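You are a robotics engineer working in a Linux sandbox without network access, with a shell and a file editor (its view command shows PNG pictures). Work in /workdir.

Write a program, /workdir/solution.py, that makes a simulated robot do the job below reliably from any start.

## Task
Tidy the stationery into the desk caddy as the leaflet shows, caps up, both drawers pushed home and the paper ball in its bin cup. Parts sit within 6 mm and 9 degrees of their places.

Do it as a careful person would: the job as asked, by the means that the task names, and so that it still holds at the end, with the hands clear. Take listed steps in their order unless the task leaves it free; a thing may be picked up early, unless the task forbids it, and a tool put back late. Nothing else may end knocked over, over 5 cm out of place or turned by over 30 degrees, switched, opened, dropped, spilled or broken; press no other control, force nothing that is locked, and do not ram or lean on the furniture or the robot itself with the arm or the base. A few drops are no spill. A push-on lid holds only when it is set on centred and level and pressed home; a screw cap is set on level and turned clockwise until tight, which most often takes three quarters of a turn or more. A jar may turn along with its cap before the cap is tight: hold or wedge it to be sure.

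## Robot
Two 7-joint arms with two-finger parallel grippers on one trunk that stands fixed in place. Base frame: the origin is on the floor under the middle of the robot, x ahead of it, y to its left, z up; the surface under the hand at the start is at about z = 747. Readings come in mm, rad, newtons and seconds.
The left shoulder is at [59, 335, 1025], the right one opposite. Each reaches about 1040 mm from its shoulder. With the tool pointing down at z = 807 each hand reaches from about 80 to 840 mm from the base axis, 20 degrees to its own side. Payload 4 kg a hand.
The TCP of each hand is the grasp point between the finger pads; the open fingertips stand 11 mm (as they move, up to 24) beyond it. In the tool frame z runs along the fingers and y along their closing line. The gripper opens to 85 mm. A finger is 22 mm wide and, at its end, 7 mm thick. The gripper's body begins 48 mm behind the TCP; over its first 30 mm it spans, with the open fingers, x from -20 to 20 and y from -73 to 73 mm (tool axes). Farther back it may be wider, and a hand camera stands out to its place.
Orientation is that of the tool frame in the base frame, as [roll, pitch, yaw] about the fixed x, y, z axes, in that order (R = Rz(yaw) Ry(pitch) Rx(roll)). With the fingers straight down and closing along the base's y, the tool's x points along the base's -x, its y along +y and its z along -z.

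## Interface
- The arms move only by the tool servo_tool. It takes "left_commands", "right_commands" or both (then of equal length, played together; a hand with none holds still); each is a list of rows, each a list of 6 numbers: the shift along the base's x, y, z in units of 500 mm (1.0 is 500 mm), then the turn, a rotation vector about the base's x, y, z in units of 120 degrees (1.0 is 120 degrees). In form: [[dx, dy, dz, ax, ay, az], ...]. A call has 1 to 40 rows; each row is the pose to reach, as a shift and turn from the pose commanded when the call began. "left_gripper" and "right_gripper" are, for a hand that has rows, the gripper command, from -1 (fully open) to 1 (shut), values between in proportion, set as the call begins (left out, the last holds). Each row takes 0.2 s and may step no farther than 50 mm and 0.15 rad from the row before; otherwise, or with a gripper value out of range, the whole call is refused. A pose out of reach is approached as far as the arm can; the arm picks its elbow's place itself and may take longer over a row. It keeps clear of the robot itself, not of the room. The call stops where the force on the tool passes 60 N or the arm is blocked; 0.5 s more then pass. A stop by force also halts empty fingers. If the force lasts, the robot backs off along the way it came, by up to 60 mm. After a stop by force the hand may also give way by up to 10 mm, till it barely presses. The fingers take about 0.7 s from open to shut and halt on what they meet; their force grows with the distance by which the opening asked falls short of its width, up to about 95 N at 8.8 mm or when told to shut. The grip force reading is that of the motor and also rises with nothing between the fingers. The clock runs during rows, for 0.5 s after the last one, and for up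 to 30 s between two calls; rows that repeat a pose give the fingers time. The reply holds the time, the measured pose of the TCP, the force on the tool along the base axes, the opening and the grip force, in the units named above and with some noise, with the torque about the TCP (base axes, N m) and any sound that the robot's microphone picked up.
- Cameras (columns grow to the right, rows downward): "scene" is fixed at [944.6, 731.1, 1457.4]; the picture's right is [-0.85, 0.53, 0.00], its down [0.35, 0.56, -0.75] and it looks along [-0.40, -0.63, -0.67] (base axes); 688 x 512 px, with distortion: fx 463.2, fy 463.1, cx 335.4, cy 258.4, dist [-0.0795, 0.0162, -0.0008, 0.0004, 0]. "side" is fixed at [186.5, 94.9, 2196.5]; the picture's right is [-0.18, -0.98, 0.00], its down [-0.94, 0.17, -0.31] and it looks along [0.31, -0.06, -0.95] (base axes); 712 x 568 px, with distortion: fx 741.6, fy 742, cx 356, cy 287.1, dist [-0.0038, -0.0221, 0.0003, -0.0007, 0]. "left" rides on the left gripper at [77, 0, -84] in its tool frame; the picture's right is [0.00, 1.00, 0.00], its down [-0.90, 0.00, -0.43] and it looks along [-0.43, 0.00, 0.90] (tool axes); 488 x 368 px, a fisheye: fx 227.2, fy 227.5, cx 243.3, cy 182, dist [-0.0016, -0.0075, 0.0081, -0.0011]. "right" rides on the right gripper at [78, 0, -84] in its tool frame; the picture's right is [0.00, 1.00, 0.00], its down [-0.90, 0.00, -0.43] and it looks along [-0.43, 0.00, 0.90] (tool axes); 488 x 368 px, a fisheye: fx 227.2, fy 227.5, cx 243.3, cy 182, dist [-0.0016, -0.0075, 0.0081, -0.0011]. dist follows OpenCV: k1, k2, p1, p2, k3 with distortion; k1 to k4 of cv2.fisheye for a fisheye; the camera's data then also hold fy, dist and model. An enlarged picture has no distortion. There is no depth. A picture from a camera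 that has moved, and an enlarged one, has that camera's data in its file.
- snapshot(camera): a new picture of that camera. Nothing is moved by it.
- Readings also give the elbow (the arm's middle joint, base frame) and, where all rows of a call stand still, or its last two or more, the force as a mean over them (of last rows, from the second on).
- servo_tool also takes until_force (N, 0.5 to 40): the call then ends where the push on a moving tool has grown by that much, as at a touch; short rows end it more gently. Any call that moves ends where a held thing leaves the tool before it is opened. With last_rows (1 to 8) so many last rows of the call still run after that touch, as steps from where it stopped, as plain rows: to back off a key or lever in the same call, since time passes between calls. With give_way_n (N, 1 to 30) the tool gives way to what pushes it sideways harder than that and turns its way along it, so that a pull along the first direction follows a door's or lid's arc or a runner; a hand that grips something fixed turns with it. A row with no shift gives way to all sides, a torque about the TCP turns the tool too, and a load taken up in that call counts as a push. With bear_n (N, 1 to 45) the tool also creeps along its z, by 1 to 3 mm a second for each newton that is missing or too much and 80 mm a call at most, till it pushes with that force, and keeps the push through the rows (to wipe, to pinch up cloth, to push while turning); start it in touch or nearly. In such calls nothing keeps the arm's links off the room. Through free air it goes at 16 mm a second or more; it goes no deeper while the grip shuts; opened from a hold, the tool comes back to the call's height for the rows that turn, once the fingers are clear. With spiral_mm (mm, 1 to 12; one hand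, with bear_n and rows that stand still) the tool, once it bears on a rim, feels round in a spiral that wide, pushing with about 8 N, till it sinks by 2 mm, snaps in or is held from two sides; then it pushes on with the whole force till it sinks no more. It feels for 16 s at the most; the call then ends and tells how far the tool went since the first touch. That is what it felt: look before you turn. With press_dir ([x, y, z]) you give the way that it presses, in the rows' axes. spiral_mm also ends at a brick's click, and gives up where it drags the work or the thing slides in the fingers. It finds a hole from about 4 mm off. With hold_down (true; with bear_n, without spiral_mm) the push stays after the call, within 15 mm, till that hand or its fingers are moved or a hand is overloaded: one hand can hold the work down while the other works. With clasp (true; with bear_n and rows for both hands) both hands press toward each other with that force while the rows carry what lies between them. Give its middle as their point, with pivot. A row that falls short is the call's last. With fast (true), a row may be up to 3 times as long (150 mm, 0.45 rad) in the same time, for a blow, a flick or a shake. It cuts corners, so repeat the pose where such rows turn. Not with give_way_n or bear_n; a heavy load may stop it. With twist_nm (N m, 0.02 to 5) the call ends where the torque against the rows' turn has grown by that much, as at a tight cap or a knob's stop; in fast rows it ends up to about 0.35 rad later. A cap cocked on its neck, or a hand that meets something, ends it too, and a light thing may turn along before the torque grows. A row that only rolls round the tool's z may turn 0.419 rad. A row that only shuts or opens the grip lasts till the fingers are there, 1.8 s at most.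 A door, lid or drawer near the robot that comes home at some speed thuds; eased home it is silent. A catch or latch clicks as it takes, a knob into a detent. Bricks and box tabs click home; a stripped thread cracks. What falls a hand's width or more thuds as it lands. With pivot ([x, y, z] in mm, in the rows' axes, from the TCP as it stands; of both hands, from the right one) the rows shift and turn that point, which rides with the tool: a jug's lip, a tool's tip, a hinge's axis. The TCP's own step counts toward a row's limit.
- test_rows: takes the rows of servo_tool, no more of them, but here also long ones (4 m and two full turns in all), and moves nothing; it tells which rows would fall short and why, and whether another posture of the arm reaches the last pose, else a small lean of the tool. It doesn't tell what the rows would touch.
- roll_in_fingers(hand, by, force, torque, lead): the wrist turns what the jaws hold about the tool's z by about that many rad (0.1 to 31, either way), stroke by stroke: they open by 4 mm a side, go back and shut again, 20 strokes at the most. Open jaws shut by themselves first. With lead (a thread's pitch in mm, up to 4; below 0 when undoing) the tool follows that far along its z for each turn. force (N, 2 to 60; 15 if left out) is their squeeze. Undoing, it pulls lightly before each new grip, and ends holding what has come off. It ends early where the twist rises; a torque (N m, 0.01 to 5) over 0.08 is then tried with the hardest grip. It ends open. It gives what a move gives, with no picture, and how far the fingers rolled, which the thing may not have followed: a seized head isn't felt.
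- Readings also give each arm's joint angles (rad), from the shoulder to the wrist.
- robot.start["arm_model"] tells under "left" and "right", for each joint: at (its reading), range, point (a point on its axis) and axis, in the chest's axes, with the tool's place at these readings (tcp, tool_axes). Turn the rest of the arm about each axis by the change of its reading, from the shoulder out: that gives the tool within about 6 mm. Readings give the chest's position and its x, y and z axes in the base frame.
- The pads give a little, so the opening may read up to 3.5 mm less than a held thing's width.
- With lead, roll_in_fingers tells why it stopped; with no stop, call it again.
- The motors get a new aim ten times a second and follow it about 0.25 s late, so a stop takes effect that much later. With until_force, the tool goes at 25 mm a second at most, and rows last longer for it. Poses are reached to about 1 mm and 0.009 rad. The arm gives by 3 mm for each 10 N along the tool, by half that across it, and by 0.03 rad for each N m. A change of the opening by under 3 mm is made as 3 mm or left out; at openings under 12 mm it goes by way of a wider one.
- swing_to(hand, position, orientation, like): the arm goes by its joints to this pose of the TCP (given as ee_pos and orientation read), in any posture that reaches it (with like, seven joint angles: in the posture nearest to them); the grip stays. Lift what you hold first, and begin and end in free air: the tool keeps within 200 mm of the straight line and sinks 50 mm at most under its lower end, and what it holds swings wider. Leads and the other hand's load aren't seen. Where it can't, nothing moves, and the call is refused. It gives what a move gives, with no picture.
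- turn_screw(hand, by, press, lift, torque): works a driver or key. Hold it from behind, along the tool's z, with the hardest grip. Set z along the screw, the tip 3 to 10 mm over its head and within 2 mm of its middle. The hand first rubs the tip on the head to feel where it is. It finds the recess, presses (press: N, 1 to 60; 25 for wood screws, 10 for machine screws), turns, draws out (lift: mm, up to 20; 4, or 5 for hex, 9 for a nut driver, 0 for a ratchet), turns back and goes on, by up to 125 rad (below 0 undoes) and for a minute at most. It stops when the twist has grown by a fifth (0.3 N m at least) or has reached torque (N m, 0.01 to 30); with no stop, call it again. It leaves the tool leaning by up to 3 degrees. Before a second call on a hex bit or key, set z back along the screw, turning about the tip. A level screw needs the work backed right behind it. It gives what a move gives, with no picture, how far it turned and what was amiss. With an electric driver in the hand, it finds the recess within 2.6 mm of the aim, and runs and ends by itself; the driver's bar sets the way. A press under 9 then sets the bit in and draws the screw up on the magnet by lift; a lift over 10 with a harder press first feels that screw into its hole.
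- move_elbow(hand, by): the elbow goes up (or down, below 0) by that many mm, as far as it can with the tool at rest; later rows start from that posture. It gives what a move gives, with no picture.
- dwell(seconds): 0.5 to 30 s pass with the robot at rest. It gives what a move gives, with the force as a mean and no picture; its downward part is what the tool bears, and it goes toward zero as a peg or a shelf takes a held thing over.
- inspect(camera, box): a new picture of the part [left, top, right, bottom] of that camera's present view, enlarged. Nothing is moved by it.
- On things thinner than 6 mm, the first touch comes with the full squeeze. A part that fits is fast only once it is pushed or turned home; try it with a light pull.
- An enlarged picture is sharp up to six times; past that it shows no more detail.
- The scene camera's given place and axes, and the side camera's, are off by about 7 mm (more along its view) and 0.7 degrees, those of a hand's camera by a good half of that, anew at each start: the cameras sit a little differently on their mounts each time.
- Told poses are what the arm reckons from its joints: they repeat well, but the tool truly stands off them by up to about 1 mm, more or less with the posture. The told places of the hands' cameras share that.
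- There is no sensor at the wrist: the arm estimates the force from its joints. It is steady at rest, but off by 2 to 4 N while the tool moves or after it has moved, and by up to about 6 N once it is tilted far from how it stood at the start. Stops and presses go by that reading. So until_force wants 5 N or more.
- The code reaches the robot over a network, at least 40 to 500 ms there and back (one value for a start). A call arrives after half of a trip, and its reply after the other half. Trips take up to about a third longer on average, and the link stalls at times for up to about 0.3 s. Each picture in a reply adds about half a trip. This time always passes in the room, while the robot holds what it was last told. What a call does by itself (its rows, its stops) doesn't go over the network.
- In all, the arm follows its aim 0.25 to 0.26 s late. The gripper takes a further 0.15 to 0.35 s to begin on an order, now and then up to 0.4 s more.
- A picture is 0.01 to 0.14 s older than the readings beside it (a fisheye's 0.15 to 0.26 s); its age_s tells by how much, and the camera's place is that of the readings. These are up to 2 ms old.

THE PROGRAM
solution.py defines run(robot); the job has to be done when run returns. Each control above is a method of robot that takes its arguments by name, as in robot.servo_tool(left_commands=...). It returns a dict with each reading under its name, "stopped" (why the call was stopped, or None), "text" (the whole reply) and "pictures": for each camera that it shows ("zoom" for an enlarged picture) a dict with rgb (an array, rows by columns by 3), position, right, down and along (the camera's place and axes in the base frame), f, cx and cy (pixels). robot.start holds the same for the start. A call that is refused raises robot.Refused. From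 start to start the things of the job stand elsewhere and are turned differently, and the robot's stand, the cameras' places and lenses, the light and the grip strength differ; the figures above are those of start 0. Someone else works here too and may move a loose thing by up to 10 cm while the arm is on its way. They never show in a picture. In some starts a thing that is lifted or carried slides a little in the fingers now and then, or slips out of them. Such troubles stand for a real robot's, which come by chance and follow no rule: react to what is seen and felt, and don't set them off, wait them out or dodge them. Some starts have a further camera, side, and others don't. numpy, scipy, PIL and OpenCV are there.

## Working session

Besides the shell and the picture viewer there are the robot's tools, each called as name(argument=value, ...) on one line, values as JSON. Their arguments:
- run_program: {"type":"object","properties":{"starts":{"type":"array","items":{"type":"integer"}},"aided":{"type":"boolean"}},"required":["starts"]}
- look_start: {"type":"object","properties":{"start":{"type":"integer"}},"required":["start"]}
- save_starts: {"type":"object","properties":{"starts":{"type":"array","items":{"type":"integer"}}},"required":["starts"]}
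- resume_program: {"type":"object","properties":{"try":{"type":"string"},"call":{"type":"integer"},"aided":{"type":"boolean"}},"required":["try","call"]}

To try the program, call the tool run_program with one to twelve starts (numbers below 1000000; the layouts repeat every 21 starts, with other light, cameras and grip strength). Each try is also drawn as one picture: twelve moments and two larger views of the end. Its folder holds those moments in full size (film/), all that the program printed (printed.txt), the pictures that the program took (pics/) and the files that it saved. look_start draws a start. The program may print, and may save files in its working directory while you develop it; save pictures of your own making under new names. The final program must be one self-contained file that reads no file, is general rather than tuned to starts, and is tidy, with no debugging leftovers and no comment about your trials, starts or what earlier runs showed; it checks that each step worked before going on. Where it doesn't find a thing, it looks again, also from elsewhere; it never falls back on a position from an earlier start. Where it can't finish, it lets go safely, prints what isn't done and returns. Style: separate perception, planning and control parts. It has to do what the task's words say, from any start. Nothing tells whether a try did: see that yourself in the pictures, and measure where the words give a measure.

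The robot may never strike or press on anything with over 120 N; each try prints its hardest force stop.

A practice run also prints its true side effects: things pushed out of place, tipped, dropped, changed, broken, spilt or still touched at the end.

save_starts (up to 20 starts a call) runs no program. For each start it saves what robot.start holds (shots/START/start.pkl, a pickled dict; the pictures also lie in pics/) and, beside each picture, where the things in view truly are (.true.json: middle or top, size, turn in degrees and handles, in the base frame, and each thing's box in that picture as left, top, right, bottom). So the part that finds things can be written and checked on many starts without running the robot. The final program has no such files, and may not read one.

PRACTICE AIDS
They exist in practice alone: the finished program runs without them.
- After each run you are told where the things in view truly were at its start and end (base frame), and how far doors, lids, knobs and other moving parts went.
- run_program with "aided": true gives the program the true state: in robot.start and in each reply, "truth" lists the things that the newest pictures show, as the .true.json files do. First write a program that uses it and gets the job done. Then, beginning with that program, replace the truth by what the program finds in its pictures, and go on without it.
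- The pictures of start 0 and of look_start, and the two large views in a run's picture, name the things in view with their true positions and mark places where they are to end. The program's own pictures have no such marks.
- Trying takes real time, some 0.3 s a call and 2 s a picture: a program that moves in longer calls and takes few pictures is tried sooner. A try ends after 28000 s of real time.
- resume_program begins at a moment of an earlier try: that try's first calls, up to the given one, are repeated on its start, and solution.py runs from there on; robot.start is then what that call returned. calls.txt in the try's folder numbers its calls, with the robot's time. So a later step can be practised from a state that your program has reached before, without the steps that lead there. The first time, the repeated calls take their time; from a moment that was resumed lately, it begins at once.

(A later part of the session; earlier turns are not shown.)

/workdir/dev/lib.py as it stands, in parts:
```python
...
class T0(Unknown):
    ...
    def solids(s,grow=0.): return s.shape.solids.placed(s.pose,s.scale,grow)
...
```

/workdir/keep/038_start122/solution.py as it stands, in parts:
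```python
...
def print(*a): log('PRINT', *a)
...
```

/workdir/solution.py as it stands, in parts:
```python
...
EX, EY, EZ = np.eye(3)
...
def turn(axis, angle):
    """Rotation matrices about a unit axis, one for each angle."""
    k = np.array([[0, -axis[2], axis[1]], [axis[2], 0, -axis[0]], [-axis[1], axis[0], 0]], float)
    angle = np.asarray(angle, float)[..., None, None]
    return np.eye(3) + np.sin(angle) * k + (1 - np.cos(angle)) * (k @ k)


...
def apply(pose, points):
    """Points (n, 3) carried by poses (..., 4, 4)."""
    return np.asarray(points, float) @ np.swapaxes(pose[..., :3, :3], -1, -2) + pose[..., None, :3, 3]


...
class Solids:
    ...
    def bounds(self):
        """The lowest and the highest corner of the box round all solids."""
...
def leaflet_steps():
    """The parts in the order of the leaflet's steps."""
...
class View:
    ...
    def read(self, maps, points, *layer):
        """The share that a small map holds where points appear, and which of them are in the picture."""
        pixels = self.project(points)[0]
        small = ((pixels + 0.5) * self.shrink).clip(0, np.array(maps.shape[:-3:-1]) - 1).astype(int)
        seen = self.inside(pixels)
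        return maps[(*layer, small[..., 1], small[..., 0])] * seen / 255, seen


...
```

```bash
cd /workdir && cat src/32_search.py
```

```text
def agreement(thing, poses, shifts, views):
    """Roughly how well the views agree with the thing at each of the poses moved by each of the shifts."""
    shape, scale = thing.shape, thing.scale
    edges = shape.edges[::len(shape.edges) // 130 + 1]
    sums = np.zeros((4, len(poses), len(shifts)))
    for view in views:
        eyes = apply(inverse(poses), [view.eye - shifts.mean(0)]) / scale
        points, weight = outline(edges, eyes)
        order = np.argsort(-weight, 1)[:, :np.count_nonzero(weight, 1).max()]
        points, weight = np.take_along_axis(points, order[..., None], 1), np.take_along_axis(weight, order, 1)
        world = apply(poses, points * scale)
        middle = world + shifts.mean(0)
        ahead = edges[order, 3:6] @ np.swapaxes(poses[:, :3, :3], 1, 2)
        tangent = view.project(middle + ahead)[0] - view.project(middle)[0]
        direction = np.rint(np.arctan2(tangent[..., 0], -tangent[..., 1]) * 8 / np.pi).astype(int) % 8
        near, seen = view.read(view.edges, world[:, None] + shifts[:, None], direction[:, None])
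        sums[:2] += (np.sum(near * weight[:, None], -1),
                     np.sum(seen * weight[:, None], -1) + 0.1 * weight.sum(1)[:, None])
        for colour in set(shape.colours):
            patches = shape.patches[shape.colours == colour]
            patches = patches[::len(patches) // 40 + 1]
            facing = np.sum(patches[:, 3:] * unit(eyes - patches[:, :3]), -1)[:, None] > 0.25
            like, seen = view.read(view.likeness(colour),
                                   apply(poses, patches[:, :3] * scale)[:, None] + shifts[:, None])
            sums[2:] += np.sum(like * facing, -1), np.sum(seen * facing, -1)
    return sums[0] / (sums[1] + 1) * sums[2] / (sums[3] + 1)


def promising(thing, spots, views, others):
    """Which of the spots have the thing's colour and some edges about them in the views that show them."""
    votes, voters = np.zeros((2, len(spots)))
    across = int(np.ptp(thing.shape.solids.bounds(), axis=0).min() * 0.5) + 12
    for view in views:
        like = cv2.blur(cv2.dilate(view.likeness(thing.shape.colour), np.ones((9, 9))), (across, across))
        busy = cv2.blur(view.slopes[0], (across + 16, across + 16))
        sign, seen = view.read(np.uint8(255) * ((like > 50) & (busy > 0.05)), spots)
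        seen[seen] = view.shows(spots[seen], others)
        votes += sign * seen
        voters += seen
    return votes > 0.6 * voters


def sightings(thing, views, others, low, high, level, ups):
    """The likeliest poses, best first, for the thing resting on a level top between two corners."""
    step = 4.0 + thing.radius / 50
    scored = []
    for up in ups:
        upright = abs(up[2]) > 0.9
        count = 1 if upright and thing.kind.turns == ROUND else int(np.clip(1.2 * thing.radius, 36, 90))
        poses = thing.resting(up, np.arange(count) * 2 * np.pi / count)
        height = thing.shape.solids.placed(poses[0], thing.scale).bounds()[1][2]
        lift = EZ * min(0.6 * height, 50)
        spots = grid(np.arange(low[0], high[0], step), np.arange(low[1], high[1], step), [level])
        for shifts in cells(spots[promising(thing, spots + lift, views, others)], 12 * step):
            scores = agreement(thing, poses, shifts, best_views(shifts.mean(0) + lift, views, others))
            scored += peaks(scores, poses, shifts)
    return distinct(thing, best_first(scored))


def haunts(thing, views, others, room, low, high, count):
    """So many points between two corners round which the views show most of the thing's colour beside edges."""
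    spots = grid(*(np.arange(a, b, 6.0) for a, b in zip(low, high)))
    extents = np.sort(np.ptp(thing.shape.solids.bounds(), axis=0))
    signs = []
    for view in views:
        busy = cv2.dilate(cv2.blur(view.slopes[0], (3, 3)), np.ones((9, 9)))
        signs.append(cv2.GaussianBlur(view.likeness(thing.shape.colour) * busy, (0, 0), extents[1:].mean() / 5))
    for hiding, keep in ((False, 40 * count), (True, count)):
        sums, seers = np.zeros((2, len(spots)))
        for view, sign in zip(views, signs):
            shares, seen = view.read(sign, spots)
            seen = view.shows(spots, others) if hiding else seen
            sums += np.log(shares + 0.02) * seen
            seers += seen
        scores = np.where(seers > 1, (sums - 1) / (seers + 0.3), -np.inf)
        if hiding:
            scores[room(thing, spots) < extents[0] / 2 - 6] = -np.inf
        spots = spots[np.argsort(-scores)[:min(keep, np.count_nonzero(scores > -3))]]
    return spots


def tumbles(thing, views, others, room, low, high):
    """The likeliest poses, best first, for the thing lying any way up, where there is room, between two corners."""
    rng, centre = np.random.default_rng(0), thing.shape.centre * thing.scale
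    count = 1 if thing.kind.crumpled else 150 if thing.kind.turns == ROUND else 1200
    spins = (frame(Rotation.random(count, random_state=rng).as_matrix() if count > 1 else [np.eye(3)])
             @ frame(None, -centre))
    spots, scored = haunts(thing, views, others, room, low, high, min(500000 // count, 3000)), []
    for shifts in cells(spots, 48):
        near = best_views(shifts.mean(0), views, others)
        for poses in np.array_split(spins, count // 200 + 1):
            scored += peaks(agreement(thing, poses, shifts, near), poses, shifts)

    def climbed(pose, step):
        middle = apply(pose, [centre])[0]
        turns = Rotation.from_rotvec(rng.normal(0, 1.6 * step / thing.radius, (24, 3)) * (np.arange(24) > 0)[:, None])
        poses = frame(turns.as_matrix()[:count], middle) @ shifted(pose, -middle)
        shifts, seen = step * grid(*[(-1, 0, 1)] * 3), best_views(middle, views, others)
        score, pose = best_first(peaks(agreement(thing, poses, shifts, seen), poses, shifts))[0]
        return score * np.mean(room(thing, thing.skin(pose)) > -2 * step) ** 2, pose

    for step, keep in ((4, 150), (3.5, 80), (3, 40), (2.5, 25), (2, 16), (1.5, 16)):
        scored = [climbed(pose, step) for pose in distinct(thing, best_first(scored), (8, 15), keep)]
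    return distinct(thing, best_first(scored), (8, 15), 10)


def cells(spots, size):
    """The spots in groups that each lie within a cube of that size."""
    keys = spots // size
    return [spots[np.all(keys == key, 1)] for key in np.unique(keys, axis=0)]


def best_first(scored):
    return sorted(scored, key=lambda entry: -entry[0])


def peaks(scores, poses, shifts):
    """Score and pose for the best shift of each pose, and for the best pose at each of the better shifts."""
    pairs = {*enumerate(scores.argmax(1)), *((scores[:, j].argmax(), j) for j in np.argsort(-scores.max(0))[:30])}
    return [(scores[i, j], shifted(poses[i], shifts[j])) for i, j in sorted(pairs)]


def slips(thing, tool, views):
    """The likeliest poses, best first, for a held thing that has slid or turned between the pads."""
    spins = frame(turn(EY, np.radians(np.arange(-90, 91, 5))))
    poses = tool @ spins @ inverse(tool) @ thing.pose
    shifts = grid(np.arange(-28, 29, 4), [0], np.arange(-28, 29, 4)) @ tool[:3, :3].T
    return distinct(thing, best_first(peaks(agreement(thing, poses, shifts, views), poses, shifts)), (6, 8), 4)


def shoves(thing, views):
    """The likeliest poses, best first, for a resting thing that has shifted or turned a little."""
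    poses = frame(turn(EZ, np.radians(np.arange(-20, 21, 5))), thing.middle) @ shifted(thing.pose, -thing.middle)
    shifts = grid(np.arange(-24, 25, 3), np.arange(-24, 25, 3), [0])
    return distinct(thing, best_first(peaks(agreement(thing, poses, shifts, views), poses, shifts)), (6, 8), 3)


def best_views(point, views, others, count=3):
    """The views that show a point nearest to their middle."""
    showing = [view for view in views if view.shows(point[None], others)[0]]
    return sorted(showing, key=lambda view: np.abs(view.project(point)[0] - view.size / 2).max())[:count]


def likeness_gap(thing, poses, other):
    """How far poses (..., 4, 4) of a thing are from another one (mm, degrees), turns that look alike aside."""
    middle = [thing.shape.centre * thing.scale]
    distance = np.linalg.norm(apply(poses, middle) - apply(other, middle), axis=(-2, -1))
    if thing.kind.turns == ROUND:
        cosine = poses[..., :3, 2] @ other[:3, 2]
    else:
        traces = np.einsum("...ij,tij->...t", poses[..., :3, :3], (other @ thing.kind.twins)[:, :3, :3])
        cosine = (traces.max(-1) - 1) / 2
    return distance, np.degrees(np.arccos(np.clip(cosine, -1, 1)))


def distinct(thing, ranked, apart=(14, 25), count=6):
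    """The best of the scored poses that differ from one another by so many mm or degrees."""
    poses, kept = np.array([pose for score, pose in ranked if score >= 0.5 * ranked[0][0]]), []
    while len(poses) and len(kept) < count:
        kept.append(poses[0])
        distances, angles = likeness_gap(thing, poses, poses[0])
        poses = poses[(distances > apart[0]) | (angles > apart[1])]
    return kept


LEAFLET_WIDTH = 435.0


def common_points(views):
    """Points in the room that two neighbouring views both show."""
    sift, points = cv2.SIFT_create(1500, contrastThreshold=0.02), []
    marks = [sift.detectAndCompute(view.image.mean(-1).astype(np.uint8), None) for view in views]
    for (a, (spots_a, codes_a)), (b, (spots_b, codes_b)) in itertools.combinations(zip(views, marks), 2):
        base = b.eye - a.eye
        if not 60 < np.linalg.norm(base) < 260 or min(len(spots_a), len(spots_b)) < 8:
            continue
        pairs = [m for m, n in cv2.BFMatcher().knnMatch(codes_a, codes_b, 2) if m.distance < 0.8 * n.distance]
        first = a.rays(np.reshape([spots_a[m.queryIdx].pt for m in pairs], (-1, 2)))
        second = b.rays(np.reshape([spots_b[m.trainIdx].pt for m in pairs], (-1, 2)))
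        across = np.cross(first, second)
        reach = np.sum(np.cross(base, second) * across, 1) / (np.sum(across ** 2, 1) + 1e-9)
        met = (np.abs(unit(across) @ base) < 6) & (reach > 120) & (reach < 900)
        points += list((a.eye + reach[:, None] * first)[met])
    return np.reshape(points, (-1, 3))


def find_leaflet(views, level):
    """The leaflet's leaning board, with the stand behind it, as a solid."""
    points = common_points(views)
    points = points[(points[:, 2] > level + 15) & (points[:, 2] < level + 330)]
    board, rng = points[:0], np.random.default_rng(0)
    for _ in range(600 if len(points) > 12 else 0):
        a, b, c = points[rng.choice(len(points), 3, replace=False)]
        normal = unit(np.cross(b - a, c - a))
        on = points[np.abs((points - a) @ normal) < 5]
        if 0.2 < abs(normal[2]) < 0.85 and len(on) > len(board):
            board = on
    if len(board) < 25:
        raise Setback("the leaflet isn't to be seen")
    centre = board.mean(0)
    normal = np.linalg.svd(board - centre, full_matrices=False)[2][2]
    normal *= np.sign(normal[2])
    along = unit(np.cross(EZ, normal))
    up = np.cross(normal, along)
    places = np.sort((board - centre) @ along)
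    run = max((places[(places >= first) & (places < first + LEAFLET_WIDTH)] for first in places), key=len)
    margin = max(30, LEAFLET_WIDTH - 15 - np.ptp(run))
    foot, top = (level + np.array([0, 295]) - centre[2]) / up[2]
    slab = block((run[0] - margin, foot - 10, -180), (run[-1] + margin, top, 4))
    return slab.placed(frame(np.c_[along, up, normal], centre))
```

run_program(starts=[141,142,143,144,145,146])

```text
start 141: the simulator could not run this start; take another

start 142: the simulator could not run this start; take another

start 143: the simulator could not run this start; take another

start 144: the simulator could not run this start; take another

start 145: the simulator could not run this start; take another

start 146: the simulator could not run this start; take another
```

```bash
cd /workdir && ls -la runs | tail -8; free -m; ls -la solution.py; python3 -c "import solution; print('imports fine')"
```

```text
drwxr-xr-x   2 agent agent  4096 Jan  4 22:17 038_start123
drwxr-xr-x   2 agent agent  4096 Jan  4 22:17 038_start124
drwxr-xr-x   4 agent agent  4096 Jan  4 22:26 039_start141
drwxr-xr-x   4 agent agent  4096 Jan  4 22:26 039_start142
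drwxr-xr-x   4 agent agent  4096 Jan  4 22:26 039_start143
drwxr-xr-x   4 agent agent  4096 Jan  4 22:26 039_start144
drwxr-xr-x   4 agent agent  4096 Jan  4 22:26 039_start145
drwxr-xr-x   4 agent agent  4096 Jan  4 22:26 039_start146
               total        used        free      shared  buff/cache   available
Mem:            3983         432        3203          13         642        3550
Swap:              0           0           0
-rw-r--r-- 1 agent agent 144509 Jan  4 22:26 solution.py
imports fine
```

run_program(starts=[162])

```text
start 162: the program ran to its end; ended at 1815 s after 1141 calls; force stops 0; side effects: none; picture: runs/040_start162/film.png
truly, at the start (base frame, mm): desk caddy middle [663.0, -113.0, 806.0], turned 4.0 degrees; pocket punch middle [612.0, 67.0, 776.0], turned 78.0 degrees; pocket stapler middle [406.0, 254.0, 773.0], turned -42.0 degrees; memo block middle [725.0, -500.0, 794.0], turned 37.0 degrees; paste stick middle [698.0, -381.0, 804.0], turned 79.0 degrees; correction fluid middle [572.0, 307.0, 794.0], turned -114.0 degrees; board marker middle [464.0, -404.0, 768.0], turned -117.0 degrees; board marker middle [608.0, -499.0, 768.0], turned 119.0 degrees; sticky tape middle [461.0, 128.0, 766.0], turned -105.0 degrees; staple box middle [658.0, 298.0, 768.0], turned -117.0 degrees; clip drawer middle [422.0, -24.0, 776.0], turned -102.0 degrees; clip drawer middle [556.0, -271.0, 776.0], turned -94.0 degrees; paper ball middle [702.0, -286.0, 775.0], turned -90.0 degrees
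truly, at the end (base frame, mm): desk caddy middle [663.0, -112.0, 806.0], turned 4.0 degrees; pocket punch middle [565.0, -72.0, 813.0], turned -135.0 degrees; pocket stapler middle [552.0, -110.0, 810.0], turned -135.0 degrees; memo block middle [633.0, -68.0, 800.0], turned 4.0 degrees; paste stick middle [688.0, -64.0, 810.0], turned 105.0 degrees; correction fluid middle [555.0, -160.0, 799.0], turned -127.0 degrees; board marker middle [695.0, -151.0, 826.0], turned -75.0 degrees; board marker middle [693.0, -109.0, 826.0], turned -119.0 degrees; sticky tape middle [597.0, -137.0, 809.0], turned 129.0 degrees; staple box middle [652.0, -132.0, 811.0], turned -176.0 degrees; clip drawer middle [596.0, -144.0, 781.0], turned 4.0 degrees; clip drawer middle [653.0, -140.0, 781.0], turned 4.0 degrees; paper ball middle [764.0, -99.0, 776.0], turned -141.0 degrees
truly, parts that move: end desk cable flap turns from 0 (shut) to 95 (open) degrees: 16.3 at the start, 16.3 to 16.3 on the way, 16.3 at the end
Setback: the grey drawer isn't where it was
Setback: the right arm was stopped: stopped in row 3 (right hand): the held thing left the tool; the commanded pose is now the measured one
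Setback: the paper ball slipped out of the fingers
All parts are in the caddy.
```

```bash
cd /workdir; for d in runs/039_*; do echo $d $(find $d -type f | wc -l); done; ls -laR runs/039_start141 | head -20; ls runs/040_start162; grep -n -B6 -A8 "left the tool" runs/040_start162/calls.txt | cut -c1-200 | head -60
```

```text
runs/039_start141 398
runs/039_start142 276
runs/039_start143 268
runs/039_start144 262
runs/039_start145 302
runs/039_start146 282
runs/039_start141:
total 168
drwxr-xr-x   4 agent agent   4096 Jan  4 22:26 .
drwxr-xr-x 135 agent agent   4096 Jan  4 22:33 ..
drwxr-xr-x   2 agent agent  12288 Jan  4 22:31 .link
drwxr-xr-x   2 agent agent   4096 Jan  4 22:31 pics
-rw-r--r--   1 agent agent      0 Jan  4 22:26 printed.txt
-rw-r--r--   1 agent agent 144509 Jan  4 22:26 solution.py

runs/039_start141/.link:
total 1284
drwxr-xr-x 2 agent agent 12288 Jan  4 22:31 .
drwxr-xr-x 4 agent agent  4096 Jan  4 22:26 ..
-rw-r--r-- 1 agent agent  3181 Jan  1  1970 answer0
-rw-r--r-- 1 agent agent  1549 Jan  1  1970 answer1
-rw-r--r-- 1 agent agent  1567 Jan  1  1970 answer10
-rw-r--r-- 1 agent agent  1569 Jan  1  1970 answer100
-rw-r--r-- 1 agent agent  1561 Jan  1  1970 answer101
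-rw-r--r-- 1 agent agent  1719 Jan  1  1970 answer102
-rw-r--r-- 1 agent agent   166 Jan  1  1970 answer103
calls.txt
film
film.png
pics
printed.txt
solution.py
```

View /workdir/runs/040_start162/film.png

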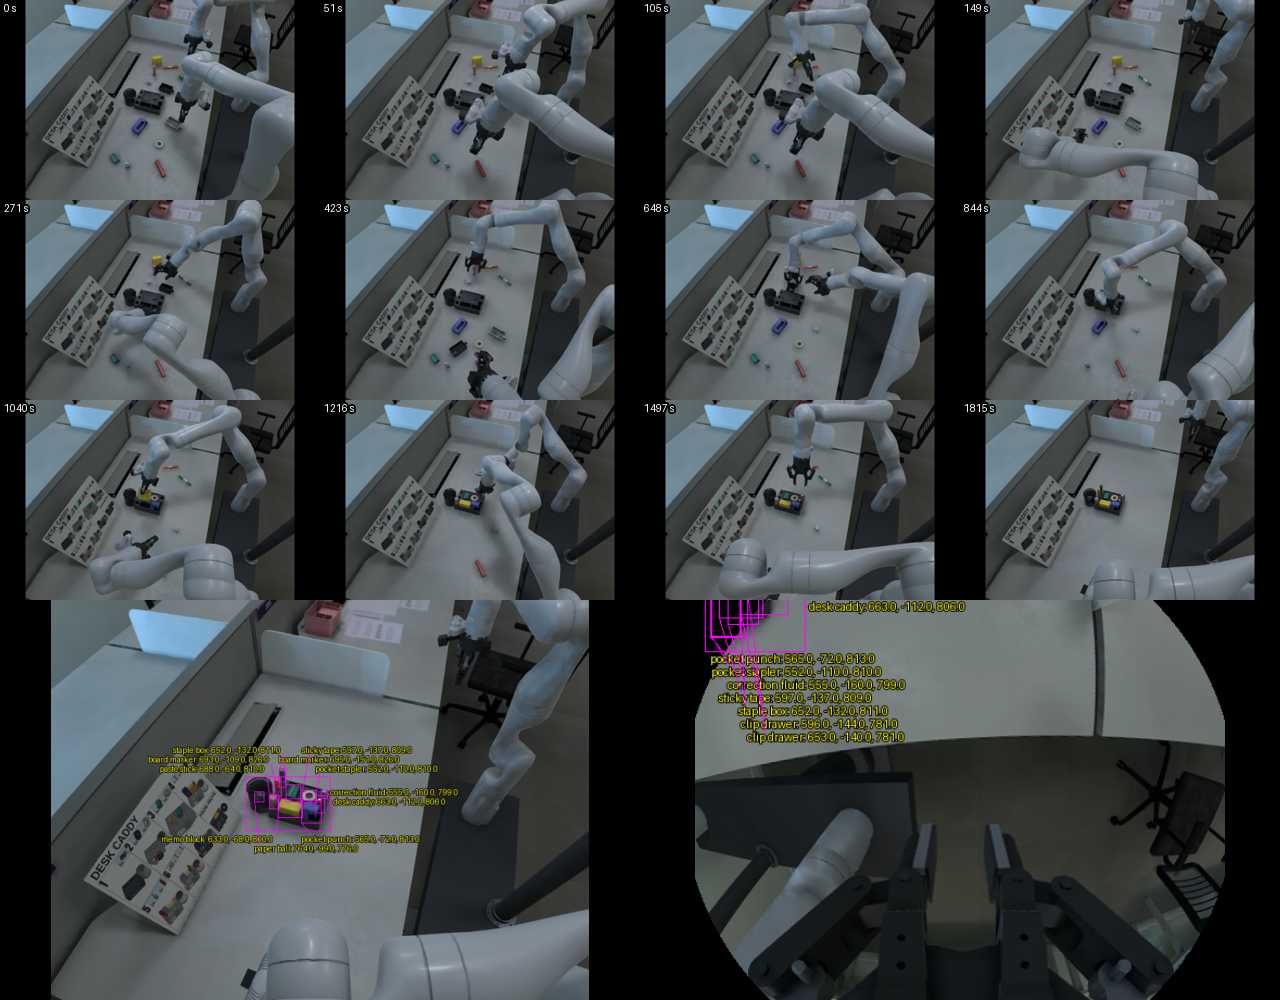

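run_program(starts=[163,164,165,166,167])

```text
start 163: the program ran to its end; ended at 2102 s after 1146 calls; force stops 0; side effects: none; picture: runs/041_start163/film.png
truly, at the start (base frame, mm): desk caddy middle [770.0, -100.0, 803.0], turned -163.0 degrees; pocket punch middle [431.0, 232.0, 772.0], turned -90.0 degrees; pocket stapler middle [712.0, 290.0, 769.0], turned 130.0 degrees; memo block middle [433.0, -13.0, 791.0], turned 125.0 degrees; paste stick middle [756.0, -278.0, 801.0], turned -102.0 degrees; correction fluid middle [580.0, -64.0, 790.0], turned -111.0 degrees; board marker middle [524.0, -346.0, 764.0], turned -96.0 degrees; board marker middle [636.0, -410.0, 764.0], turned 84.0 degrees; sticky tape middle [684.0, 446.0, 762.0], turned -7.0 degrees; staple box middle [532.0, 323.0, 764.0], turned -99.0 degrees; clip drawer middle [593.0, 133.0, 771.0], turned 20.0 degrees; clip drawer middle [542.0, -158.0, 771.0], turned -59.0 degrees; paper ball middle [677.0, -283.0, 770.0], turned -113.0 degrees; desk caddy leaflet middle [902.0, 227.0, 891.0], turned -94.0 degrees
truly, at the end (base frame, mm): desk caddy middle [628.0, -184.0, 802.0], turned -165.0 degrees; pocket punch middle [734.0, -203.0, 810.0], turned 54.0 degrees; pocket stapler middle [741.0, -163.0, 807.0], turned 54.0 degrees; memo block middle [667.0, -222.0, 796.0], turned 15.0 degrees; paste stick middle [614.0, -238.0, 807.0], turned -119.0 degrees; correction fluid middle [728.0, -113.0, 796.0], turned -116.0 degrees; board marker middle [586.0, -150.0, 823.0], turned -153.0 degrees; board marker middle [598.0, -191.0, 823.0], turned -154.0 degrees; sticky tape middle [689.0, -147.0, 806.0], turned -70.0 degrees; staple box middle [634.0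, -161.0, 808.0], turned -165.0 degrees; clip drawer middle [690.0, -138.0, 777.0], turned -165.0 degrees; clip drawer middle [633.0, -153.0, 777.0], turned -165.0 degrees; paper ball middle [553.0, -249.0, 774.0], turned 15.0 degrees
truly, parts that move: end desk cable flap turns from 0 (shut) to 95 (open) degrees: -0 at the start, -0 to -0 on the way, -0 at the end
All parts are in the caddy.

start 164: the program ran to its end; ended at 1990 s after 1138 calls; force stops 0; side effects: none; picture: runs/041_start164/film.png
truly, at the start (base frame, mm): desk caddy middle [749.0, -211.0, 796.0], turned -101.0 degrees; pocket punch middle [848.0, 262.0, 765.0], turned -66.0 degrees; pocket stapler middle [672.0, 271.0, 762.0], turned -133.0 degrees; memo block middle [613.0, -167.0, 784.0], turned -69.0 degrees; paste stick middle [743.0, -419.0, 795.0], turned 6.0 degrees; correction fluid middle [536.0, -170.0, 783.0], turned -165.0 degrees; board marker middle [691.0, -479.0, 757.0], turned -95.0 degrees; board marker middle [553.0, -526.0, 757.0], turned 61.0 degrees; sticky tape middle [787.0, -14.0, 755.0], turned -86.0 degrees; staple box middle [647.0, -63.0, 757.0], turned -52.0 degrees; clip drawer middle [658.0, 53.0, 764.0], turned -30.0 degrees; clip drawer middle [872.0, -360.0, 764.0], turned 4.0 degrees; paper ball middle [662.0, -396.0, 763.0], turned -59.0 degrees
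truly, at the end (base frame, mm): desk caddy middle [749.0, -211.0, 796.0], turned -101.0 degrees; pocket punch middle [814.0, -122.0, 803.0], turned 91.0 degrees; pocket stapler middle [780.0, -98.0, 800.0], turned 91.0 degrees; memo block middle [801.0, -193.0, 790.0], turned 80.0 degrees; paste stick middle [790.0, -248.0, 800.0], turned 59.0 degrees; correction fluid middle [728.0, -89.0, 789.0], turned -104.0 degrees; board marker middle [698.0, -234.0, 817.0], turned -89.0 degrees; board marker middle [742.0, -241.0, 817.0], turned -150.0 degrees; sticky tape middle [741.0, -138.0, 799.0], turned -131.0 degrees; staple box middle [730.0, -196.0, 801.0], turned 80.0 degrees; clip drawer middle [734.0, -135.0, 770.0], turned -101.0 degrees; clip drawer middle [722.0, -193.0, 770.0], turned -101.0 degrees; paper ball middle [737.0, -308.0, 767.0], turned -38.0 degrees
truly, parts that move: end desk cable flap turns from 0 (shut) to 95 (open) degrees: -0 at the start, -0 to -0 on the way, -0 at the end
Setback: the memo block slipped out of the fingers
Setback: the black drawer isn't where it was
All parts are in the caddy.

start 165: the program ran to its end; ended at 1839 s after 1152 calls; force stops 0; side effects: none; picture: runs/041_start165/film.png
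truly, at the start (base frame, mm): desk caddy middle [771.0, -93.0, 803.0], turned 7.0 degrees; pocket punch middle [428.0, 228.0, 771.0], turned -170.0 degrees; pocket stapler middle [687.0, 261.0, 768.0], turned -60.0 degrees; memo block middle [720.0, -253.0, 790.0], turned 122.0 degrees; paste stick middle [640.0, -457.0, 801.0], turned -133.0 degrees; correction fluid middle [567.0, 153.0, 790.0], turned -74.0 degrees; board marker middle [556.0, -310.0, 762.0], turned -94.0 degrees; board marker middle [646.0, -394.0, 762.0], turned 100.0 degrees; sticky tape middle [396.0, 398.0, 761.0], turned 162.0 degrees; staple box middle [668.0, 135.0, 763.0], turned -84.0 degrees; clip drawer middle [454.0, -17.0, 770.0], turned -67.0 degrees; clip drawer middle [531.0, -135.0, 770.0], turned -180.0 degrees; paper ball middle [520.0, -238.0, 769.0], turned -59.0 degrees
truly, at the end (base frame, mm): desk caddy middle [771.0, -93.0, 803.0], turned 7.0 degrees; pocket punch middle [663.0, -58.0, 810.0], turned 7.0 degrees; pocket stapler middle [652.0, -99.0, 807.0], turned 7.0 degrees; memo block middle [737.0, -48.0, 797.0], turned -173.0 degrees; paste stick middle [794.0, -40.0, 808.0], turned -70.0 degrees; correction fluid middle [658.0, -153.0, 796.0], turned -138.0 degrees; board marker middle [808.0, -133.0, 825.0], turned -86.0 degrees; board marker middle [802.0, -89.0, 825.0], turned -86.0 degrees; sticky tape middle [702.0, -124.0, 807.0], turned 79.0 degrees; staple box middle [762.0, -116.0, 809.0], turned 8.0 degrees; clip drawer middle [702.0, -132.0, 777.0], turned 7.0 degrees; clip drawer middle [762.0, -124.0, 777.0], turned 7.0 degrees; paper ball middle [855.0, -69.0, 777.0], turned 11.0 degrees
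truly, parts that move: end desk cable flap turns from 0 (shut) to 95 (open) degrees: -0 at the start, -0 to -0 on the way, -0 at the end
Setback: the memo block slipped out of the fingers
Setback: the correction fluid slipped out of the fingers
Setback: the stapler slipped out of the fingers
All parts are in the caddy.

start 166: the program ran to its end; ended at 1770 s after 1005 calls; force stops 0; side effects: none; picture: runs/041_start166/film.png
truly, at the start (base frame, mm): desk caddy middle [720.0, -168.0, 806.0], turned -128.0 degrees; pocket punch middle [433.0, 289.0, 775.0], turned 150.0 degrees; pocket stapler middle [763.0, 258.0, 772.0], turned -98.0 degrees; memo block middle [482.0, -468.0, 794.0], turned 19.0 degrees; paste stick middle [659.0, -410.0, 805.0], turned 52.0 degrees; correction fluid middle [722.0, 399.0, 794.0], turned -2.0 degrees; board marker middle [444.0, -325.0, 767.0], turned -93.0 degrees; board marker middle [453.0, -385.0, 767.0], turned 75.0 degrees; sticky tape middle [646.0, 91.0, 766.0], turned -64.0 degrees; staple box middle [595.0, 364.0, 768.0], turned -131.0 degrees; clip drawer middle [598.0, 191.0, 775.0], turned -113.0 degrees; clip drawer middle [460.0, -202.0, 775.0], turned 1.0 degrees; paper ball middle [541.0, -194.0, 774.0], turned -90.0 degrees
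truly, at the end (base frame, mm): desk caddy middle [720.0, -168.0, 806.0], turned -128.0 degrees; pocket punch middle [817.0, -119.0, 813.0], turned 106.0 degrees; pocket stapler middle [799.0, -81.0, 811.0], turned 106.0 degrees; memo block middle [774.0, -175.0, 800.0], turned -128.0 degrees; paste stick middle [740.0, -220.0, 811.0], turned 121.0 degrees; correction fluid middle [758.0, -51.0, 800.0], turned -37.0 degrees; board marker middle [666.0, -165.0, 827.0], turned -147.0 degrees; board marker middle [701.0, -192.0, 827.0], turned -146.0 degrees; sticky tape middle [746.0, -100.0, 810.0], turned -72.0 degrees; staple box middle [711.0, -146.0, 812.0], turned -127.0 degrees; clip drawer middle [742.0, -94.0, 781.0], turned -128.0 degrees; clip drawer middle [705.0, -141.0, 781.0], turned -128.0 degrees; paper ball middle [702.0, -249.0, 778.0], turned 49.0 degrees
truly, parts that move: end desk cable flap turns from 0 (shut) to 95 (open) degrees: -0 at the start, -0 to -0 on the way, -0 at the end
Setback: the black drawer isn't where it was
All parts are in the caddy.

start 167: the program ran to its end; ended at 1983 s after 1118 calls; force stops 0; side effects: none; picture: runs/041_start167/film.png
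truly, at the start (base frame, mm): desk caddy middle [792.0, -90.0, 804.0], turned 168.0 degrees; pocket punch middle [612.0, 294.0, 772.0], turned 93.0 degrees; pocket stapler middle [706.0, 408.0, 769.0], turned -106.0 degrees; memo block middle [744.0, -353.0, 791.0], turned 110.0 degrees; paste stick middle [647.0, -254.0, 802.0], turned 123.0 degrees; correction fluid middle [608.0, 187.0, 791.0], turned -56.0 degrees; board marker middle [459.0, -283.0, 764.0], turned -83.0 degrees; board marker middle [599.0, -374.0, 764.0], turned 117.0 degrees; sticky tape middle [535.0, 437.0, 762.0], turned -115.0 degrees; staple box middle [705.0, 295.0, 764.0], turned -105.0 degrees; clip drawer middle [705.0, 115.0, 772.0], turned -52.0 degrees; clip drawer middle [531.0, -42.0, 772.0], turned -122.0 degrees; paper ball middle [520.0, -159.0, 771.0], turned -107.0 degrees
truly, at the end (base frame, mm): desk caddy middle [660.0, -232.0, 803.0], turned -168.0 degrees; pocket punch middle [765.0, -257.0, 810.0], turned 36.0 degrees; pocket stapler middle [776.0, -217.0, 808.0], turned 36.0 degrees; memo block middle [696.0, -273.0, 797.0], turned -168.0 degrees; paste stick middle [642.0, -284.0, 808.0], turned -17.0 degrees; correction fluid middle [765.0, -167.0, 797.0], turned -90.0 degrees; board marker middle [620.0, -195.0, 824.0], turned -158.0 degrees; board marker middle [628.0, -238.0, 824.0], turned -66.0 degrees; sticky tape middle [723.0, -197.0, 807.0], turned 144.0 degrees; staple box middle [667.0, -209.0, 809.0], turned -168.0 degrees; clip drawer middle [725.0, -189.0, 778.0], turned -168.0 degrees; clip drawer middle [666.0, -201.0, 778.0], turned -169.0 degrees; paper ball middle [597.0, -275.0, 773.0], turned 5.0 degrees
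truly, parts that move: end desk cable flap turns from 0 (shut) to 95 (open) degrees: -0 at the start, -0 to -0 on the way, -0 at the end
Setback: the stapler isn't home
All parts are in the caddy.
```

```bash
cd /workdir && cp solution.py keep/final_041.py && cat > dev/chk.py <<'EOF'
"""end truth (caddy x y z yaw; punch stapler memo paste fluid m m tape staples drawer drawer ball; yaws of memo staples drawers) vs places"""
exec(open('/workdir/dev/lib.py').read())
K={k.name:k for st in leaflet_steps() for k in st}
N=['punch','stapler','memo block','paste stick','correction fluid','green marker','orange marker','tape','staple box','grey drawer','black drawer','paper ball']
W=np.array([apply(K[n].seat,[np.mean(K[n].shape.solids.bounds(),0)])[0]-(42.5,0,48.2) for n in N])
for line in open('/workdir/dev/ends.txt'):
    v=list(map(float,line.split()))
    if len(sys.argv)>1 and str(int(v[0])) not in sys.argv[1:]: continue
    P=(np.reshape(v[5:41],(12,3))-v[1:4])@turn(EZ,np.radians(v[4])); s=np.sum(P[:11]*W[:11])/np.sum(W[:11]**2)
    e=np.linalg.norm(P-s*W,axis=1)
    print(int(v[0]),f's {s:.3f}',e[:11].round(1),'drawers out',-(P-s*W)[9:11,1].round(1),'ball',(P-s*W)[11].round(),'yaw',(np.array(v[41:])-v[4]+90)%180-90)
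EOF
cat > dev/ends.txt <<'EOF'
162 663 -112 806 4 565 -72 813 552 -110 810 633 -68 800 688 -64 810 555 -160 799 695 -151 826 693 -109 826 597 -137 809 652 -132 811 596 -144 781 653 -140 781 764 -99 776 4 -176 4 4
163 628 -184 802 -165 734 -203 810 741 -163 807 667 -222 796 614 -238 807 728 -113 796 586 -150 823 598 -191 823 689 -147 806 634 -161 808 690 -138 777 633 -153 777 553 -249 774 15 -165 -165 -165
164 749 -211 796 -101 814 -122 803 780 -98 800 801 -193 790 790 -248 800 728 -89 789 698 -234 817 742 -241 817 741 -138 799 730 -196 801 734 -135 770 722 -193 770 737 -308 767 80 80 -101 -101
165 771 -93 803 7 663 -58 810 652 -99 807 737 -48 797 794 -40 808 658 -153 796 808 -133 825 802 -89 825 702 -124 807 762 -116 809 702 -132 777 762 -124 777 855 -69 777 -173 8 7 7
166 720 -168 806 -128 817 -119 813 799 -81 811 774 -175 800 740 -220 811 758 -51 800 666 -165 827 701 -192 827 746 -100 810 711 -146 812 742 -94 781 705 -141 781 702 -249 778 -128 -127 -128 -128
167 660 -232 803 -168 765 -257 810 776 -217 808 696 -273 797 642 -284 808 765 -167 797 620 -195 824 628 -238 824 723 -197 807 667 -209 809 725 -189 778 666 -201 778 597 -275 773 -168 -168 -168 -169
EOF
OMP_NUM_THREADS=1 python3 dev/chk.py; cat > dev/ends3.py <<'EOF'
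import sys,glob,cv2,numpy as np,os
rows=[]
for d in sorted(sum((glob.glob('/workdir/runs/'+p) for p in sys.argv[1:]),[])):
    P=sorted(glob.glob(d+'/pics/*.png'),key=lambda p:int(os.path.basename(p).split('_')[0]))
    if len(P)<12: print('no pics',d); continue
    ims=[]
    for k in (-10,-1):
        im=cv2.imread(P[k]).astype(np.float32); im=(255*(im/np.percentile(im,99.5)).clip(0,1)**0.7).astype(np.uint8); im=cv2.resize(im,(390,390),interpolation=cv2.INTER_AREA)
        cv2.putText(im,d.split('start')[-1],(5,20),0,.6,(0,0,255),2); ims.append(im)
    rows.append(np.hstack(ims))
if len(rows)%2: rows.append(0*rows[0])
cv2.imwrite('/workdir/my/a.png',np.vstack([np.hstack(rows[i:i+2]) for i in range(0,len(rows),2)]))
EOF
python3 dev/ends3.py '040_*' '041_*'
```

```text
162 s 0.957 [1.7 1.6 0.9 1.6 1.1 1.3 0.9 0.4 0.9 0.9 1. ] drawers out [-0.4 -0.4] ball [ 16. -13.  -3.] yaw [0. 0. 0. 0.]
163 s 0.987 [0.9 0.6 0.4 2.1 0.6 0.8 1.  1.4 1.2 0.5 0.3] drawers out [-0.1  0.1] ball [ 1. 24. -0.] yaw [0. 0. 0. 0.]
164 s 1.003 [1.  0.7 0.7 0.8 1.3 1.8 1.4 0.9 1.8 1.  1.2] drawers out [0.2 1. ] ball [  7. -13.  -1.] yaw [1. 1. 0. 0.]
165 s 1.027 [1.6 1.1 0.7 1.4 1.6 1.1 1.1 1.  1.5 1.1 0.4] drawers out [ 0.6 -0. ] ball [-6. -6.  3.] yaw [0. 1. 0. 0.]
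166 s 0.995 [1.1 1.4 0.3 1.  0.9 0.7 0.7 0.9 1.2 0.6 0.8] drawers out [-0.5 -0.3] ball [-15.  16.   0.] yaw [0. 1. 0. 0.]
167 s 0.995 [1.5 1.1 1.4 0.3 1.3 0.7 1.5 1.3 1.3 0.7 0.5] drawers out [-0.2  0.3] ball [-19.  10.  -2.] yaw [ 0.  0.  0. -1.]
```

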